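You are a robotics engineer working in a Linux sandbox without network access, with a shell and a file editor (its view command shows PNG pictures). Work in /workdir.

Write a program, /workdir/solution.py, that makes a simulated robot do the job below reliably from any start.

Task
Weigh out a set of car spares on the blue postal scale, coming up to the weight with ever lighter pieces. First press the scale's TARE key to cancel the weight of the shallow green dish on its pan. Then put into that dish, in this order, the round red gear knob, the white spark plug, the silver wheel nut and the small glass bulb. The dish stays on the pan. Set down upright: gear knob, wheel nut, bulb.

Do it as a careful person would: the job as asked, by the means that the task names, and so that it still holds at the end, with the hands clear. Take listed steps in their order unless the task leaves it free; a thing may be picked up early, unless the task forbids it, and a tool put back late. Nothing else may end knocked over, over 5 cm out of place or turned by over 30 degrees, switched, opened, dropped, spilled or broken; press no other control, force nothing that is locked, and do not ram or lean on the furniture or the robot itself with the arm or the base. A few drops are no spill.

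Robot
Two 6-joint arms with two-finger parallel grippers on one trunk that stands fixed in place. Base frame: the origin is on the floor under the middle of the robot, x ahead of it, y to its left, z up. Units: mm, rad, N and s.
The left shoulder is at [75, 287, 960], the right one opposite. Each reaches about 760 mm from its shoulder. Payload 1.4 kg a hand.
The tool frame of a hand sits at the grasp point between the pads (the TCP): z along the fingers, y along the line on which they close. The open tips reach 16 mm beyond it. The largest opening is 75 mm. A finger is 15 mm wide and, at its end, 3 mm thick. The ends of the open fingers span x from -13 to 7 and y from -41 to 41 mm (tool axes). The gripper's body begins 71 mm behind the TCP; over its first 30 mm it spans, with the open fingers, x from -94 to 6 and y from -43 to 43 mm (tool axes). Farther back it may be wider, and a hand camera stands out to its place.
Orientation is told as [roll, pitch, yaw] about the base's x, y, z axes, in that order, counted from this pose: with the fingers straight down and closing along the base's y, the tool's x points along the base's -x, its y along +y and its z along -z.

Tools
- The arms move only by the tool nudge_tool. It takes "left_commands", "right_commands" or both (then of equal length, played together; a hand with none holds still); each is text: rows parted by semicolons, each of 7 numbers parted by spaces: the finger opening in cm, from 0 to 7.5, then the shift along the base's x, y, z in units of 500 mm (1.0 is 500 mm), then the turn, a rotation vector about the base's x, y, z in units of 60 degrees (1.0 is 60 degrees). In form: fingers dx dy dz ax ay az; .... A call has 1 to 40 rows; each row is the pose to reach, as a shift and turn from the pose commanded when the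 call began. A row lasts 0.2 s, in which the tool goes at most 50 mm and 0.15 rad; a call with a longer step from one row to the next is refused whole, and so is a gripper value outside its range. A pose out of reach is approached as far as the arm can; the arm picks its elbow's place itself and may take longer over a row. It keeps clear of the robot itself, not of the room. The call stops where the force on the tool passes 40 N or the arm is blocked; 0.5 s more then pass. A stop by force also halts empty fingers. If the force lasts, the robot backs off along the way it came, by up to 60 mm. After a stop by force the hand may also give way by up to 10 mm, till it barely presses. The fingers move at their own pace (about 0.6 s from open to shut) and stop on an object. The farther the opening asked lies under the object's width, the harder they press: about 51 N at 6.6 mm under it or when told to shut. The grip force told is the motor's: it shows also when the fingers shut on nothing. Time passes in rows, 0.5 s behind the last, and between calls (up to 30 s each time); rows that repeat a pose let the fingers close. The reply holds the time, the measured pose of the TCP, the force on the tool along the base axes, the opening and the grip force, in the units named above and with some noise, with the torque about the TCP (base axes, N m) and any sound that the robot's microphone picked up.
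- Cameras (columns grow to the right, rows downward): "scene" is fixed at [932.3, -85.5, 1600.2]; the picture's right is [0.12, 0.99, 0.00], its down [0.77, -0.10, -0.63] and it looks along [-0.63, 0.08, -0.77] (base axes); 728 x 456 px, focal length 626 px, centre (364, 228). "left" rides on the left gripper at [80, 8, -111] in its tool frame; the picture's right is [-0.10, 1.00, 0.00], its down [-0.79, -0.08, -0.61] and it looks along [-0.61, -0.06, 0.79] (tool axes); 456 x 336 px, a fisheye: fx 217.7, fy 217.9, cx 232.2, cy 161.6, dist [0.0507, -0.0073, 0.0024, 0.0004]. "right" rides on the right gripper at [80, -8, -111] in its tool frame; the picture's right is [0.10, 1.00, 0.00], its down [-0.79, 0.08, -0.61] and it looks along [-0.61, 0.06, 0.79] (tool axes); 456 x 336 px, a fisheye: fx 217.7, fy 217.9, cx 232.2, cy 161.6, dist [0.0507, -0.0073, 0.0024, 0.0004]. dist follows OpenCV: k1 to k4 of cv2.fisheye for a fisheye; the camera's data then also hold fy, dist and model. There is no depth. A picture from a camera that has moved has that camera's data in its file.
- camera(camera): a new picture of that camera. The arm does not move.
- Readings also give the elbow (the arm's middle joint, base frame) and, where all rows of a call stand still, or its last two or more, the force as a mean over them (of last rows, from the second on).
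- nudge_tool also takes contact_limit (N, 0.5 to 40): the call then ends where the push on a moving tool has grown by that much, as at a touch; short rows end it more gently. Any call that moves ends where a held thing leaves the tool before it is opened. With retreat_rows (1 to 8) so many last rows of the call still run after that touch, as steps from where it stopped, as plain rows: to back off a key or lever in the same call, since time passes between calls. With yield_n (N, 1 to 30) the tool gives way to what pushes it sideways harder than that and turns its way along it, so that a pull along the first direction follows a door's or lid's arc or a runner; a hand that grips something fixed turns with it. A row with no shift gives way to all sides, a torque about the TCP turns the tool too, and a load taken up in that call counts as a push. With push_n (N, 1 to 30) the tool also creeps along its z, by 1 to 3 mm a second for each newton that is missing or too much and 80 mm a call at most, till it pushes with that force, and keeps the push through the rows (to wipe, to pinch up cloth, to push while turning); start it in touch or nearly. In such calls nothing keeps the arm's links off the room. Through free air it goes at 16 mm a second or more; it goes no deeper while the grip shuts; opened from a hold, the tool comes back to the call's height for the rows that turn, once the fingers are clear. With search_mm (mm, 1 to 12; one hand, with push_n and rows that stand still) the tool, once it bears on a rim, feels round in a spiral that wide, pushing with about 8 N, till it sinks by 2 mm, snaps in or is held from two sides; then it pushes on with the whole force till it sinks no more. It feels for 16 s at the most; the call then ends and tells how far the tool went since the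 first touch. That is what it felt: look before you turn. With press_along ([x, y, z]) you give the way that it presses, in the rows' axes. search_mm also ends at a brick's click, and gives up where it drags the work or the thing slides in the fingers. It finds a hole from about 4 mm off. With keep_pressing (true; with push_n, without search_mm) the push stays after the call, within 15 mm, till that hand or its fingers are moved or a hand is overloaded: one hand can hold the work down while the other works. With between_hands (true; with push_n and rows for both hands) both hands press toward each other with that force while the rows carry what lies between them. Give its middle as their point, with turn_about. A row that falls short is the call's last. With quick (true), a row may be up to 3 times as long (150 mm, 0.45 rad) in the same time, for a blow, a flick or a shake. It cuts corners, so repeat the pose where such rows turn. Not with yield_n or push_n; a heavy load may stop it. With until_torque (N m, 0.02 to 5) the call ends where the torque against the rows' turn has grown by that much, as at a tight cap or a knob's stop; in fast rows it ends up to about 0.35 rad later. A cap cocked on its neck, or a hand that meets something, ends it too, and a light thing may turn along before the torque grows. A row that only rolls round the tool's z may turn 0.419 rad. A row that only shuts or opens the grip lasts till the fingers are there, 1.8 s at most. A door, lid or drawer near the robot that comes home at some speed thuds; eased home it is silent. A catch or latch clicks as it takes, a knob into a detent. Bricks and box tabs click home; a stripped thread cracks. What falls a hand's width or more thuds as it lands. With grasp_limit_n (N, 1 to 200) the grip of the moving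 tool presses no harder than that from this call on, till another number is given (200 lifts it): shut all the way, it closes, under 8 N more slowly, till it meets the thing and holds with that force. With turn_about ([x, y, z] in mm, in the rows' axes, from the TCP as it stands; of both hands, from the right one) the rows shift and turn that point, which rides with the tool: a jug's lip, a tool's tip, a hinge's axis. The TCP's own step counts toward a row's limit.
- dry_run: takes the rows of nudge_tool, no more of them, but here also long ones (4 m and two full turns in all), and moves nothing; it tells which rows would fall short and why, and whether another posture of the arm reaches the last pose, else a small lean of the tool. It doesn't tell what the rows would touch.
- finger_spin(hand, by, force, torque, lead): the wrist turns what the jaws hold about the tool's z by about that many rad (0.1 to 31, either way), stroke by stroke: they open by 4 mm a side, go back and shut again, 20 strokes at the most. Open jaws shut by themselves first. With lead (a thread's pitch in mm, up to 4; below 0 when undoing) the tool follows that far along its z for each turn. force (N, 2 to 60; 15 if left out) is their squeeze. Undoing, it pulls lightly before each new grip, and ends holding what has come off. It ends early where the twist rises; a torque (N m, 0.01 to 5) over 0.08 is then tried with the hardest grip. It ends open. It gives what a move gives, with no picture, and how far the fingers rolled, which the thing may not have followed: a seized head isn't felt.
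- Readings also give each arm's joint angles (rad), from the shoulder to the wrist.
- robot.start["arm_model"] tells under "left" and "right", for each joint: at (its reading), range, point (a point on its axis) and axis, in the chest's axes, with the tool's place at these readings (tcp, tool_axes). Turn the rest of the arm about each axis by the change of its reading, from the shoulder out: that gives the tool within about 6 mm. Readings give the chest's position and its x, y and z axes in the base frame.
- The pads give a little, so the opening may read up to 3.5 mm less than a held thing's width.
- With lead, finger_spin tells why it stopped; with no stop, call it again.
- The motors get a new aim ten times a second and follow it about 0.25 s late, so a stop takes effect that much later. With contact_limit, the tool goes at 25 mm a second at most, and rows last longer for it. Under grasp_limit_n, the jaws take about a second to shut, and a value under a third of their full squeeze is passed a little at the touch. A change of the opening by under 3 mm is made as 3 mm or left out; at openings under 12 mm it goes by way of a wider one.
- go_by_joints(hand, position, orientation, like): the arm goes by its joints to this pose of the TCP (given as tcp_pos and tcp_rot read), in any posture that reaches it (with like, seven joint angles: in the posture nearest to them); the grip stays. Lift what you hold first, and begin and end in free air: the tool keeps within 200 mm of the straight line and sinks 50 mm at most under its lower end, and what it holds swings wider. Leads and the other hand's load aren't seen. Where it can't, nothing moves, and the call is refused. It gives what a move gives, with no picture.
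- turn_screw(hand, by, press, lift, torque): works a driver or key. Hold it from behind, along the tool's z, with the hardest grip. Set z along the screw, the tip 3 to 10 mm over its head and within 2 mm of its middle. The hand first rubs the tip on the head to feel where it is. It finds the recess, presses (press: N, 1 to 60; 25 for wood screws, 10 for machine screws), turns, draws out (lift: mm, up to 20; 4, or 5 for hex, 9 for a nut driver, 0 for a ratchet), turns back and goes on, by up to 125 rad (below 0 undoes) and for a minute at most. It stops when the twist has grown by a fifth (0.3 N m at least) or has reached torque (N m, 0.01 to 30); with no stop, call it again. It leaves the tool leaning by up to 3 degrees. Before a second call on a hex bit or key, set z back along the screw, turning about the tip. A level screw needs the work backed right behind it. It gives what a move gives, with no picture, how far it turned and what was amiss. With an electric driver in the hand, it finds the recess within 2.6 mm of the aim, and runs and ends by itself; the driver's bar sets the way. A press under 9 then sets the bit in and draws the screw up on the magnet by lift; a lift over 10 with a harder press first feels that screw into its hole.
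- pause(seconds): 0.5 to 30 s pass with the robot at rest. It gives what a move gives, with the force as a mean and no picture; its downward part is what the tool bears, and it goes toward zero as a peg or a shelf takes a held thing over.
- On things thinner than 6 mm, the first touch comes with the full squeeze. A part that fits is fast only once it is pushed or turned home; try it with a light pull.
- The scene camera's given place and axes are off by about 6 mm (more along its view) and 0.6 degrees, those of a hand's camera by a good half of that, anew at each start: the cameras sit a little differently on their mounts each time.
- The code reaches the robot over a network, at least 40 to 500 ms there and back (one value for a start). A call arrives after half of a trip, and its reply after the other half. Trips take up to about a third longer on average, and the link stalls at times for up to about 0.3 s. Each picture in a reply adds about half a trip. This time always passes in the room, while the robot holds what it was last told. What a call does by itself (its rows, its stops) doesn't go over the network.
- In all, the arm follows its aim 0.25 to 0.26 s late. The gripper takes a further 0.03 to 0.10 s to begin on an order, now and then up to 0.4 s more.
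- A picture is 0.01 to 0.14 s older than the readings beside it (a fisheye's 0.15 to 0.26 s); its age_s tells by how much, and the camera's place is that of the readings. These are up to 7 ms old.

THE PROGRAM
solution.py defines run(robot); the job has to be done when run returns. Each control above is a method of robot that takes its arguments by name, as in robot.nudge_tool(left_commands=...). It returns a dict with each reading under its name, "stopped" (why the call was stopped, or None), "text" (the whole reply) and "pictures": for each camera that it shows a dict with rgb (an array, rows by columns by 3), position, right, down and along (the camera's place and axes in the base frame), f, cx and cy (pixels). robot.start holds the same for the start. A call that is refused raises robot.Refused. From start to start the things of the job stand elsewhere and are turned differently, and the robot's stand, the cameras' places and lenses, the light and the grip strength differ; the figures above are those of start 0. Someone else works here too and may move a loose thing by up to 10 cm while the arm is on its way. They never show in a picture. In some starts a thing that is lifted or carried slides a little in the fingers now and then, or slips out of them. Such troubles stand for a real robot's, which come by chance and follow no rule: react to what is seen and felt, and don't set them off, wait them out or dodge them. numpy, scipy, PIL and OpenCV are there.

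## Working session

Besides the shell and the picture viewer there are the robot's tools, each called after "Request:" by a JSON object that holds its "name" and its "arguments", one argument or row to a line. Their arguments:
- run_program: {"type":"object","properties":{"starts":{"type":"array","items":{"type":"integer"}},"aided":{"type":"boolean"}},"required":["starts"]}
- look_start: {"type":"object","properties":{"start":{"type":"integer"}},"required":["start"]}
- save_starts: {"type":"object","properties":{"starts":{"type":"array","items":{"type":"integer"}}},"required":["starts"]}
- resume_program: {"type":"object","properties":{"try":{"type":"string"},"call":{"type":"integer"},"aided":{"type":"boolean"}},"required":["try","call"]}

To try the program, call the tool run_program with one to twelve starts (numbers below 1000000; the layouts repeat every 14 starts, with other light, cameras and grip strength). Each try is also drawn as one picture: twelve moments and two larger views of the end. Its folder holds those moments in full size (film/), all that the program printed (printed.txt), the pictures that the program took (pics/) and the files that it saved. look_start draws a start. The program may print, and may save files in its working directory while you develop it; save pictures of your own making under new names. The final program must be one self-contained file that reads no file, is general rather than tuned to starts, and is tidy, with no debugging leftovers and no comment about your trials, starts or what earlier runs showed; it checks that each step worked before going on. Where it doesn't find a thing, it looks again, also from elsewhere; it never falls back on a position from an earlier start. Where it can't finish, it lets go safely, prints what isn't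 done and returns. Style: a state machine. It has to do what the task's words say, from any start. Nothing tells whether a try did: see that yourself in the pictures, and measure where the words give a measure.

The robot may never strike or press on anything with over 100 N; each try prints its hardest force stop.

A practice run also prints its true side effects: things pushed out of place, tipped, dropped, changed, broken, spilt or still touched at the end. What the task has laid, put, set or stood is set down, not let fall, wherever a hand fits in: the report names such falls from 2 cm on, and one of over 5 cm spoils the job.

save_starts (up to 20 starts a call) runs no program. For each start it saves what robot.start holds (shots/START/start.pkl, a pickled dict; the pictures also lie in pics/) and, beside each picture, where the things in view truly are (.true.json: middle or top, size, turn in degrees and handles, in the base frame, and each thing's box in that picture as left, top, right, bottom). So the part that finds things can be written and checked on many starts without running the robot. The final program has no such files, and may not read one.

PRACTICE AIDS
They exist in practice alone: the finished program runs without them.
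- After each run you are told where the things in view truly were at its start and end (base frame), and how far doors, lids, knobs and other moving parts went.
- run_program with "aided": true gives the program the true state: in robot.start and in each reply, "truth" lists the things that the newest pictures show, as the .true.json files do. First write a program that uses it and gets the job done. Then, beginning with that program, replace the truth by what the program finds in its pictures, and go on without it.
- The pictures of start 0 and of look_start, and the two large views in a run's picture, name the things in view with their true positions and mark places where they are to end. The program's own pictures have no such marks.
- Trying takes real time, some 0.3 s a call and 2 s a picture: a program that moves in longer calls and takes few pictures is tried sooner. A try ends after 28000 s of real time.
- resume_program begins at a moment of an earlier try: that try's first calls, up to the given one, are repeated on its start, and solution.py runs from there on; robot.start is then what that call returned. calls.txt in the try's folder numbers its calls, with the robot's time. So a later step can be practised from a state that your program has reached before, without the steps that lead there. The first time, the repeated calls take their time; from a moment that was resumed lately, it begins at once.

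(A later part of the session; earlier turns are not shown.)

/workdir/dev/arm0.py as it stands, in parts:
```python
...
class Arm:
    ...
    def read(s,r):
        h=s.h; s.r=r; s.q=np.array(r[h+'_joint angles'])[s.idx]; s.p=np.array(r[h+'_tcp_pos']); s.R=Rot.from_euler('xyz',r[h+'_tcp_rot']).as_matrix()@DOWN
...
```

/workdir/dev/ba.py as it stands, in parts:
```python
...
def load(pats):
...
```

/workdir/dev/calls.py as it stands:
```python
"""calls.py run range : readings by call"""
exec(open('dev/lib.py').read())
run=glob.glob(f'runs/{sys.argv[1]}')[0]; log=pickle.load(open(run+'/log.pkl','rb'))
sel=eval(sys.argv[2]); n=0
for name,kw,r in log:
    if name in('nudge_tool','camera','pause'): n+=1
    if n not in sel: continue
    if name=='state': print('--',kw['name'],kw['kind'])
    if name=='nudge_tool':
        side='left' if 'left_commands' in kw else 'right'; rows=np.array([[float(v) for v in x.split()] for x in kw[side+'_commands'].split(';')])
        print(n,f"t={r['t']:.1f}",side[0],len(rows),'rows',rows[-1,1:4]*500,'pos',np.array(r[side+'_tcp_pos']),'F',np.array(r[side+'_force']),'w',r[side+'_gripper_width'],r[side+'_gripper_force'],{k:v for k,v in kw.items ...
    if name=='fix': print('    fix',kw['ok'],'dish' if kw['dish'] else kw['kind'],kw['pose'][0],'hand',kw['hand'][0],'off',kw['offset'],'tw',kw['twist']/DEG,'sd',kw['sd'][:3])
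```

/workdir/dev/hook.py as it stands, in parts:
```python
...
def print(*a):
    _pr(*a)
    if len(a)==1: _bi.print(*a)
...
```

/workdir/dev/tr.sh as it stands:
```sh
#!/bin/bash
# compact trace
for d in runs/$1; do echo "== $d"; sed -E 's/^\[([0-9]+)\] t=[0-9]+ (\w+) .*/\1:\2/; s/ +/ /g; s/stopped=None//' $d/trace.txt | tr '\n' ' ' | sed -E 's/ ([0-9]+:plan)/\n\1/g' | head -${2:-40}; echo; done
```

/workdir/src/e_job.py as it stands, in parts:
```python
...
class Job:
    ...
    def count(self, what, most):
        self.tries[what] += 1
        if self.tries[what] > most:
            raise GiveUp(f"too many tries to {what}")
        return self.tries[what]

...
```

```bash
cd /workdir; export OMP_NUM_THREADS=1; python3 dev/rep.py '017*' | cut -c1-150
```

```text
017_start0 [  54 -132]t103 [  -4 -312]t0 [-136  300]t0 [-13 329]t0 minfit 0.54 mindish 0.75 plans 22 grips 1 Not done: gear knob, spark plug, wheel nu
  24-31 survey/knob: knob [ 579 -152  802  -34  103] d[122 130]
017_start1 [-1476   -41]t68 [-115 -208]t0 [-117  239]t0 [-40 184]t0 minfit 0.46 mindish 0.76 plans 12 grips 1 Not done: gear knob, spark plug, wheel n
  28-34 survey/knob: knob [ 607 -208  766   -9  177] d[93 -1]
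  34-36 seek/knob: knob [ 648 -183  765  -10  177] d[41 25]
  36-38 survey/knob: knob [ 672 -167  766  -10  176] d[24 16]
  38-40 seek/knob: knob [ 714 -139  765  -10  177] d[42 28]
  40-42 seek/knob: knob [ 736 -125  764  -10  177] d[22 14]
  42-44 survey/knob: knob [ 759 -111  766  -11  176] d[23 14]
  44-46 seek/knob: knob [801 -83 766 -11 176] d[42 28]
  46-48 survey/knob: knob [825 -69 765 -11 177] d[24 14]
  48-50 seek/knob: knob [870 -43 766 -12 176] d[45 26]
  50-52 survey/knob: knob [894 -29 765 -12 176] d[24 14]
  52-54 seek/knob: knob [936  -6 767 -13 178] d[42 23]
  54-56 survey/knob: knob [-933 -145   19   13   68] d[-1869  -139]
017_start10 [-158 -200]t180 [ -80 -287]t0 [-145  231]t0 [-16 161]t0 minfit 0.45 mindish 0.72 plans 12 grips 1 Not done: gear knob, spark plug, wheel n
  30-38 survey/knob: knob [ 513 -225  766  142  176] d[-17 -10]
  38-40 seek/knob: knob [ 456 -227  766  141  176] d[-57  -2]
  40-42 survey/knob: knob [ 429 -227  765  141  177] d[-27   0]
  42-44 seek/knob: knob [ 372 -226  766  139  177] d[-57   1]
  44-46 seek/knob: knob [ 364 -228  767  135  179] d[-8 -2]
017_start13 [-38 -27]t0 [37  1]t0 [ 11 132]t90 [ 64 278]t0 minfit 0.49 mindish 0.0 plans 25 grips 11 Not done: wheel nut, bulb
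  24-31 survey/knob: knob [ 526 -258  802   67  103] d[130  70]
  53-57 set_down/knob: knob [ 452 -354  850  134   99] d[-74 -96]
  57-59 set_down/knob: knob [ 449 -361  823  132  100] d[-3 -7]
  59-66 inspect/knob: knob [ 453 -358  802  133  103] d[4 3]
  75-79 set_down/knob: knob [494 -70 889  74  35] d[ 41 288]
  79-81 set_down/knob: knob [504 -71 858  71  36] d[10 -1]
  81-88 inspect/knob: knob [507 -81 839  75  68] d[  3 -10]
  100-105 set_down/knob: knob [ 473 -282  853   36   65] d[ -34 -201]
  100-105 set_down/knob: dish [555 -46 822  -3   0] d[1 3]
  105-108 survey/knob: knob [ 341 -345 1012   78   80] d[-132  -63]
  108-111 set_down/knob: knob [ 469 -286  844   35   66] d[128  59]
  111-114 survey/knob: knob [ 337 -343 1001   78   80] d[-132  -57]
  114-117 set_down/knob: knob [ 469 -285  843   35   66] d[132  58]
  117-120 survey/knob: knob [ 338 -342 1004   78   80] d[-131  -57]
  120-123 set_down/knob: knob [ 469 -285  843   35   66] d[131  57]
  123-126 survey/knob: knob [ 338 -343 1002   79   80] d[-131  -58]
  126-129 set_down/knob: knob [515 -79 880  75  65] d[177 264]
  129-131 set_down/knob: knob [511 -75 853  73  66] d[-4  4]
  131-138 inspect/knob: knob [510 -72 839  72  68] d[-1  3]
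  131-138 inspect/knob: dish [553 -57 822  -1   0] d[ -2 -11]
  153-158 set_down/knob: knob [ 469 -279  852   20   67] d[ -41 -207]
  158-161 survey/knob: knob [ 339 -339  998   72   92] d[-130  -60]
  161-164 set_down/knob: knob [ 467 -281  845   20   67] d[128  58]
  164-167 survey/knob: knob [ 338 -340  995   72   92] d[-129  -59]
  167-170 set_down/knob: knob [ 467 -281  845   19   67] d[129  59]
  170-173 survey/knob: knob [ 336 -341  995   71   91] d[-131  -60]
  173-176 set_down/knob: knob [ 466 -283  845   19   66] d[130  58]
  176-179 survey/knob: knob [ 336 -341  994   71   91] d[-130  -58]
  179-182 set_down/knob: knob [517 -68 882  72  63] d[181 273]
  182-184 set_down/knob: knob [513 -83 845  74  65] d[ -4 -15]
  184-192 inspect/knob: knob [516 -81 839  74  68] d[3 2]
  206-213 survey/plug: plug [ 616 -362  789    6    0] d[3 2]
  228-233 set_down/knob: knob [ 465 -356  852  139   67] d[ -51 -275]
  233-236 survey/knob: knob [ 335 -341  996   88   82] d[-130   15]
  236-239 set_down/knob: knob [ 462 -358  845  139   67] d[127 -17]
  239-242 survey/knob: knob [ 334 -340  993   88   82] d[-128   18]
  242-245 set_down/knob: knob [ 462 -357  843  140   68] d[128 -17]
  245-248 survey/knob: knob [ 334 -341  993   88   82] d[-128   16]
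  248-251 set_down/knob: knob [ 460 -357  843  140   68] d[126 -16]
  251-254 survey/knob: knob [ 334 -342  993   88   82] d[-126   15]
  254-257 set_down/knob: knob [523 -78 881  73  64] d[189 264]
  257-259 set_down/knob: knob [521 -89 845  71  65] d[ -2 -11]
  259-267 inspect/knob: knob [521 -89 839  73  68] d[0 0]
  315-319 set_down/knob: knob [ 471 -285  848   33   60] d[ -50 -196]
  315-319 set_down/knob: plug [588 -48 829 149   0] d[-2  7]
  315-319 set_down/knob: dish [551 -48 822  -2   0] d[-2  9]
  319-322 survey/knob: knob [ 345 -340 1005   67   76] d[-126  -55]
  322-325 set_down/knob: knob [ 470 -287  848   33   60] d[125  53]
  325-327 set_down/knob: knob [ 457 -283  811   34   64] d[-13   4]
  327-334 inspect/knob: knob [ 460 -280  799   34   68] d[3 3]
  376-383 survey/ nut:  nut [ 567   84  790 -106   90] d[ 19 -15]
017_start3 [53 10]t0 [-18 -20]t0 [-2 20]t0 [-47  22]t0 minfit 0.48 mindish 0.72 plans 8 grips 6 Done.
  23-29 survey/knob: knob [ 308 -337  991  -52   39] d[-177  -55]
  67-75 survey/plug: plug [ 630 -231  789   68    0] d[3 1]
  119-125 survey/ nut:  nut [433 262 793   1   0] d[4 0]
  168-174 survey/bulb: bulb [307 321 986 -91  24] d[-208  102]
  179-187 survey/bulb: bulb [301 314 987 -91  25] d[-210  319]
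017_start5 [-220 -249]t180 [ -93 -297]t0 [-60 236]t0 [-39 160]t0 minfit 0.54 mindish 0.68 plans 12 grips 1 Not done: gear knob, spark plug, wheel nut,
  24-31 survey/knob: knob [ 319 -318  997  -64   37] d[-321 -136]
  36-42 survey/knob: knob [ 313 -313  996  -66   35] d[-292 -304]
  47-54 survey/knob: knob [ 313 -318  994  -68   35] d[-294 -316]
  54-59 survey/knob: knob [ 404 -255 -306  -92  180] d[91 63]
  59-61 survey/knob: knob [ 404 -255 -644  -92  180] d[0 0]
  61-64 survey/knob: knob [  404  -255 -1309   -92   180] d[0 0]
  64-68 seek/knob: knob [  404  -255 -2001   -92   180] d[0 0]
  68-70 survey/knob: knob [  404  -255 -2230   -92   180] d[0 0]
017_start6 [-54  12]t0 [  1 -26]t0 [50 12]t0 [10 18]t90 minfit 0.48 mindish 0.67 plans 13 grips 8 Done.
  25-31 survey/knob: knob [ 329 -323  977   -3   17] d[-124  -90]
  36-41 survey/knob: knob [ 329 -324  982   -4   16] d[-129 -351]
  46-51 survey/knob: knob [ 326 -322  979   -3   17] d[-131 -348]
  56-61 survey/knob: knob [ 326 -322  980   -4   17] d[-131 -349]
  109-115 survey/plug: plug [ 557 -113  789   85    0] d[ 2 87]
  154-161 survey/ nut:  nut [436 159 793  70   0] d[ 6 -3]
  214-221 survey/bulb: bulb [491 239 789 132  90] d[ 97 -86]
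  235-239 set_down/bulb: bulb [526  45 871 -39  88] d[  35 -194]
  239-241 set_down/bulb: bulb [519  38 834 -28  89] d[-7 -7]
  241-249 inspect/bulb: bulb [519  37 829  -5  90] d[ 0 -1]
017_start9 [54 18]t0 [-23  -1]t0 [-52 103]t0 [-86 299]t0 minfit 0.45 mindish 0.7 plans 17 grips 5 Not done: wheel nut, bulb
  24-31 survey/knob: knob [ 455 -201  799  -74   68] d[73 17]
  70-77 survey/plug: plug [ 562 -210  789  -67    0] d[ 26 115]
  124-131 survey/ nut:  nut [ 464  108  793 -101    0] d[ 57 -63]
```

```bash
cd /workdir && dev/tr.sh '017*start0' 8 | cut -c1-600; dev/tr.sh '017*start5' 6 | cut -c1-1200;  dev/tr.sh '017*start13' 4 | cut -c1-900
```

```text
== runs/017_start0
0:survey fit 0.9 fit 0.7 fit 0.7 fit 0.57 1:tare dish 0.9 dish 0.75 dish 0.83 display 59 dish 0.94 display 34
15:plan  r h0 l30 o75 [ 451. -272. 810.]>h15 l30 c2/4 at [ 55. -10. 30.] 15:approach fit 0.91 17:descend fit 0.86 miss  fit 0.7 miss [1.1 1. 0.3] 24:close width 42.9 25:aim  r >h15 l30 c2/4 at [55. 0. 30.] 25:carry carry: test drop at z 865 28:recover 29:survey fit 0.64 fit 0.71 fit 0.7 fit 0.59
31:plan  r h74 l30 o66 [ 575. -139. 802.]>h60 l30 c9/25 at [-90. 180. -18.] 31:approach fit 0.65 33:descend fit 0.54
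37:plan  r h88 l30 r-7 o75 [ 574. -144. 802.]>h-75 l-34 r24 c4/11 at [55. 30. 30.] 37:approach fit 0.74
39:plan  r h68 l22 o66 [ 574. -145. 802.]>h-15 l23 c10/27 at [ -90. -240. -18.] 39:approach fit 0.71 41:descend fit 0.58 miss  descend: the right hand came down on something 45:recover 47:survey fit 0.65 fit 0.71 fit 0.69 fit 0.58
49:plan  r h73 l38 o66 [ 575. -139. 802.]>h-15 l38 c17/33 at [ -90. -240. -18.] 49:approach fit 0.58
51:plan  r h-77 l-15 r7 o75 [ 573. -148. 802.]>h60 l48 r2 c6/10 at [-44. -30. 31.] 51:approach fit 0.79
53:plan  r h86 l30 o75 [ 573. -152. 802.]>h0 l30 c4/20 at [ -90. -240. -18.] 53:approach fit 0.56

== runs/017_start5
0:survey fit 0.91 fit 0.6 fit 0.66 fit 0.55 1:tare dish 0.86 dish 0.83 dish 0.71 display 61  ['heard: click'] dish 0.79 display 34
14:plan  r h15 l37 o75 [ 638. -183. 810.]>h30 l38 c5/13 at [ 22. -30. 30.] 14:approach fit 0.89 16:descend fit 0.77 miss  fit 0.62 miss [0.9 0.9 3.2] 24:close width 42.8 25:aim  r >h45 l37 c5/7 at [ 0. -20. 30.] 25:carry carry: test drop at z 840 28:recover 29:survey fit 0.6 fit 0.67 fit 0.54 31:aim  r >h45 l37 c5/7 at [ 0. -20. 30.] 31:carry 33:set_down dish 0.72 dish 0.74 set_down: the right hand came down on something 37:recover 40:survey fit 0.6 fit 0.67 fit 0.54 42:aim  r >h45 l37 c5/7 at [ 0. -20. 30.] 42:carry 44:set_down dish 0.7 dish 0.68 set_down: the right hand came down on something 49:recover 52:survey fit 0.6 fit 0.67 fit 0.54 54:aim  r >h45 l37 c5/7 at [ 0. -20. 30.] 54:carry  ['heard: thud'] carry: stopped in row 9 (right hand): the held thing left the tool; the commanded pose is now the measured one 56:recover 57:survey fit 0.6 fit 0.67 fit 0.54 59:aim  r >h15 l37 c5/0 at [ 20. -198. -14.] 59:carry carry: the fingers have lost their hold 60:recover 60:survey fit None fit 0.59 fit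 0.67 fit 0.54
61:plan 61:seek  ['right hand out of reach, approached as far as the arm can: row 14 (row 14: the arm would meet the ro'] seek: the right arm fell short 62:recover 62:survey fit None fit 0.6 fit 0.67 fit 0.54
64:plan 64:seek dish 0.81 fit None 68:survey fit None fit 0.6 fit 0.67 fit 0.54
70:plan 70:seek fit None 72:survey fit None fit 0.6 fit 0.67 fit 0.54
74:plan 74:seek fit None 76:survey fit None fit 0.6 fit 0.67 fit 0.54

== runs/017_start13
0:survey fit 0.8 fit 0.66 fit 0.72 fit 0.56 1:tare dish 0.75 dish 0.8 dish 0.8 display 60  ['heard: click'] dish 0.87 display 34
15:plan  r h0 l22 o75 [ 393. -321. 810.]>h75 l22 c1/2 at [-33. -30. 30.] 15:approach fit 0.94 17:descend fit 0.93 miss  fit 0.87 miss [2.1 0. 1. ] fit 0.88 miss [1. 0.1 1.1] 24:close width 43.0 25:aim  r >h75 l22 c1/2 at [-33. -30. 30.] 25:carry carry: test drop at z 865 28:recover 29:survey fit 0.63 fit 0.65 fit 0.72 fit 0.59
31:plan  r h-58 l-7 o75 [ 526. -252. 802.]>h0 l51 r26 c6/20 at [55. 20. 31.] 31:approach fit 0.88 33:descend fit 0.68 miss  fit 0.56
41:plan  r h-0 l30 o75 [ 523. -250. 810.]>h45 l30 c2/3 at [ 33. -20. 30.] 41:approach fit 0.69
```

```bash
cd /workdir && export OMP_NUM_THREADS=1; cat > dev/slips.py <<'EOF'
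exec(open('dev/lib.py').read())
for run in sorted(sum((glob.glob('runs/'+a) for a in sys.argv[1:]),[])):
    if not os.path.exists(run+'/log.pkl'): continue
    log=[l for l in pickle.load(open(run+'/log.pkl','rb')) if l[0] in('nudge_tool','camera','pause')]
    for i,(n,kw,r) in enumerate(log):
        if n=='nudge_tool' and r['stopped'] and 'left the tool' in r['stopped']:
            print(run,i+1,r['stopped'][:30])
            for n,kw,r in log[i-3:i+2]:
                if n!='nudge_tool': continue
                s='left' if 'left_commands' in kw else 'right'; print('   ',f"t={r['t']:.1f}",kw[s+'_commands'].count(';')+1,'rows',np.array(r[s+'_tcp_pos']),'w',r[s+'_gripper_width'],r[s+'_gripper_force'])
EOF
python3 dev/slips.py '01*'; python3 dev/calls.py '017*start5' 'range(25,39)' | grep -v fix | cut -c1-150
```

```text
runs/014_start5 52 stopped in row 5 (right hand):
    t=84.6 2 rows [ 526.8 -272.7  800.1] w 45.1 0.1
    t=88.4 3 rows [ 526.4 -272.8  800.1] w 14.6 17.1
    t=90.9 5 rows [ 527.8 -272.8  821.2] w 0.0 0.1
    t=92.3 3 rows [ 527.8 -272.8  821.3] w 14.0 0.1
runs/015_start11 57 stopped in row 5 (right hand):
    t=95.2 3 rows [ 613.8 -198.1  793.1] w 14.6 15.9
    t=96.9 5 rows [ 611.7 -200.3  809.7] w 14.6 16.4
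    t=99.0 19 rows [ 612.4 -140.5  827.3] w 0.0 0.0
    t=100.4 3 rows [ 612.4 -140.4  827.3] w 13.9 0.1
runs/015_start14 25 stopped in row 6 (right hand):
    t=55.6 3 rows [ 454.  -281.3  806.9] w 43.0 17.5
    t=57.3 4 rows [ 453.7 -280.5  826.9] w 43.0 16.9
    t=60.6 15 rows [ 543.7 -181.   856.9] w 6.6 0.1
    t=62.4 3 rows [ 543.8 -181.8  856.8] w 21.0 0.0
runs/017_start5 56 stopped in row 9 (right hand):
    t=131.6 29 rows [ 334.4 -320.1 1016.6] w 33.9 16.6
    t=142.2 4 rows [ 327.7 -319.7 1036.4] w 33.9 15.8
    t=145.5 29 rows [ 441.7 -262.5 1009.8] w 7.8 0.1
    t=147.1 5 rows [ 436.4 -263.5 1039. ] w 0.0 0.1
25 t=50.3 r 3 rows [0. 0. 0.] pos [ 636.  -177.7  812.5] F [ 4.1  0.3 -0.7] w 42.8 16.3 {'grasp_limit_n': 20} 
-- aim gear knob
-- carry gear knob
26 t=56.4 r 4 rows [ 4.6  0.9 20.5] pos [ 635.4 -178.3  823.3] F [ 7.5  0.  -2.1] w 42.8 16.4  
27 t=57.8 r 3 rows [1.9 0.4 9.3] pos [ 639.3 -177.3  836.4] F [-0.7 -1.  -1.8] w 51.8 0.1  
28 t=59.9 r 2 rows [0. 0. 0.] pos [ 641.4 -176.5  839.6] F [ 1.6 -0.7 -0.1] w 38.4 16.3  
-- recover gear knob
29 t=61.5 r 5 rows [ 6.6  1.3 38.3] pos [ 644.7 -176.5  868.8] F [ 3.6  0.7 -1.8] w 38.4 16.0  
-- survey gear knob
30 t=67.7 r 28 rows [-317.1 -148.9  133.7] pos [ 335.6 -319.8 1019. ] F [3.3 0.4 1.2] w 38.4 15.9  
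-- aim gear knob
-- carry gear knob
32 t=78.3 r 4 rows [-6.2  0.4 22.8] pos [ 328.2 -320.7 1040.9] F [ 2.9  1.1 -0.3] w 38.4 16.0  
33 t=84.7 r 29 rows [ 279.   322.7 -149.9] pos [604.3  -3.4 895.2] F [ 2.1 -0.5  0.9] w 38.4 15.9  
-- set_down gear knob
35 t=86.5 r 5 rows [ -5.5   1.6 -29.3] pos [603.   -0.2 879.9] F [-7.2 -4.3  1.8] w 38.1 17.5  
37 t=88.0 r 3 rows [ -5.    1.3 -19.6] pos [607.4   5.2 879.5] F [5.6 2.6 6.6] w 38.1 17.3  
-- recover gear knob
38 t=89.8 r 6 rows [ 4.8  2.4 46.9] pos [604.3   3.5 881.8] F [ 1.2  0.2 -2. ] w 38.1 17.3  
```

```bash
cd /workdir && export OMP_NUM_THREADS=1; cat dev/mkset.py dev/t_find.py; dev/tr.sh '017*start6' 30 | tail -3 | cut -c1-700
```

```text
"""cache hand pictures of runs, with estimates and truth"""
exec(open('dev/lib.py').read())
os.makedirs('cache',exist_ok=True)
for run in sorted(sum((glob.glob('runs/'+a) for a in sys.argv[1:]),[])):
    out=[]; dish=None
    for n,st,kind,a,v,T,fx in replay(run):
        if fx and fx[-1]['dish']: dish=fx[-1]['pose']
        out.append(dict(run=run[5:8]+'_'+run[14:],n=n,st=st,kind=kind,side=a.side,pic=a.robot.pic['pictures'][a.side],cam=(v.pose.p,v.pose.R),free=v.free>0,hand=(a.pose.p,a.pose.R),mount=(a.mount.p,a.mount.R),width=a.width,T=T,fx=fx,dish=dish,T0={t['name']:t for t in a.robot.start.get('truth',[]) if 'centre' in t}))
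    pickle.dump(out,open(f'cache/{run[5:]}.pkl','wb'))
"""t_find.py KIND pat : best true and best false candidate in each cached hand view"""
exec(open('dev/lib.py').read())
K=eval(sys.argv[1]); good=[]; false=[]; t0=time.time(); half={NUT:32,PLUG:62,BULB:40,KNOB:55}[K]
for c in cached(sys.argv[2]):
    if c['kind']!=K.name or NM[K.name] not in c['T'] or c['st'] not in('approach','descend','inspect') or c['dish'] is None: continue
    v=view_of(c); dish=Pose(*c['dish']); M=dish.times(true_dish(c['T0']).inverse()); tt=c['T'][NM[K.name]]
    t=true_pose(K,c['T']); t.p[2]+=tt['foot_top_z'][0]-780; t=M.times(t)
    if norm(t.p-v.pose.p)>260 or not v.visible(t.p): continue
    cands=[]
    for level in (TABLE,820):
        def allowed(p):
            l=np.abs(dish.local(p)[...,:2]); ind=(l<DISH_INSIDE).all(-1); bes=(l[...,1]>100)|(np.abs(dish.local(p)[...,0]+28)>115)
            return (norm((p-t.p)[...,:2])<150)&(ind if level>TABLE else bes&(dish.local(p)[...,0]<200))
        cands+=search(v,K,level,allowed)
    cands.append(t.shifted([35,-35,0])); fits=[fit_resting(v,K,g,False) for g in cands]
    ang=lambda p:norm(np.cross(unit(p.p-v.pose.p),t.p-v.pose.p))
    ok=[f for f in fits[:-1] if ang(f[0])<13 and (K is KNOB or f[0].R[:,2]@t.R[:,2]>.9)]; no=[f for f in fits if f not in ok and (ang(f[0])>13 or f is not fits[-1])]
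    a=max(ok,key=lambda f:f[1],default=(t,0)); b=max(no,key=lambda f:f[1],default=(t,0)); lab=f"{c['run']} {c['n']} {a[1]:.2f} {b[1]:.2f}"
    good.append((a[1]-.3*(K is KNOB and a[0].R[2,2]<.9),overlay(v,K.pieces,a[0],half,200,label=lab+" %.1f"%a[0].R[2,2]),a[0].p[2]-t.p[2])); false.append((-b[1],overlay(v,K.pieces,b[0],half,200,label=lab)))
good.sort(key=lambda o:o[0]); false.sort(key=lambda o:o[0])
print(K.name,len(good),'true',np.percentile([100*o[0] for o in good],[0,5,25,50,100]),'false',np.percentile([-100*o[0] for o in false],[50,75,95,100]),'dz %.1f'%np.mean([o[2] for o in good]),'%.1fs'%((time.time()-t0)/len(good)))
sheet([o[1] for o in good[:9]+false[:9]],9,f'pics/f_{sys.argv[1]}.png')
223:plan  l h-92 l15 o50 [492. 236. 790.]>h15 l15 c2/3 at [-0. 20. 11.] 223:approach fit 0.68
225:plan  l h67 l15 o50 [493. 236. 790.]>h-15 l15 c1/2 at [11. 10. 11.] 225:approach fit 0.8 227:descend fit 0.77 miss  fit 0.8 miss [0.5 1.6 1.5] 235:close width 20.8 236:aim  l >h-15 l15 c1/2 at [11. 20. 10.] 236:carry 238:set_down dish 0.98 dish 0.93 rest [ 1.8 -1.7 2. ] 248:inspect fit 0.82 249:survey fit 0.69 fit 0.63 fit 0.67 fit 0.54
251:plan 251:finish Done. 
```

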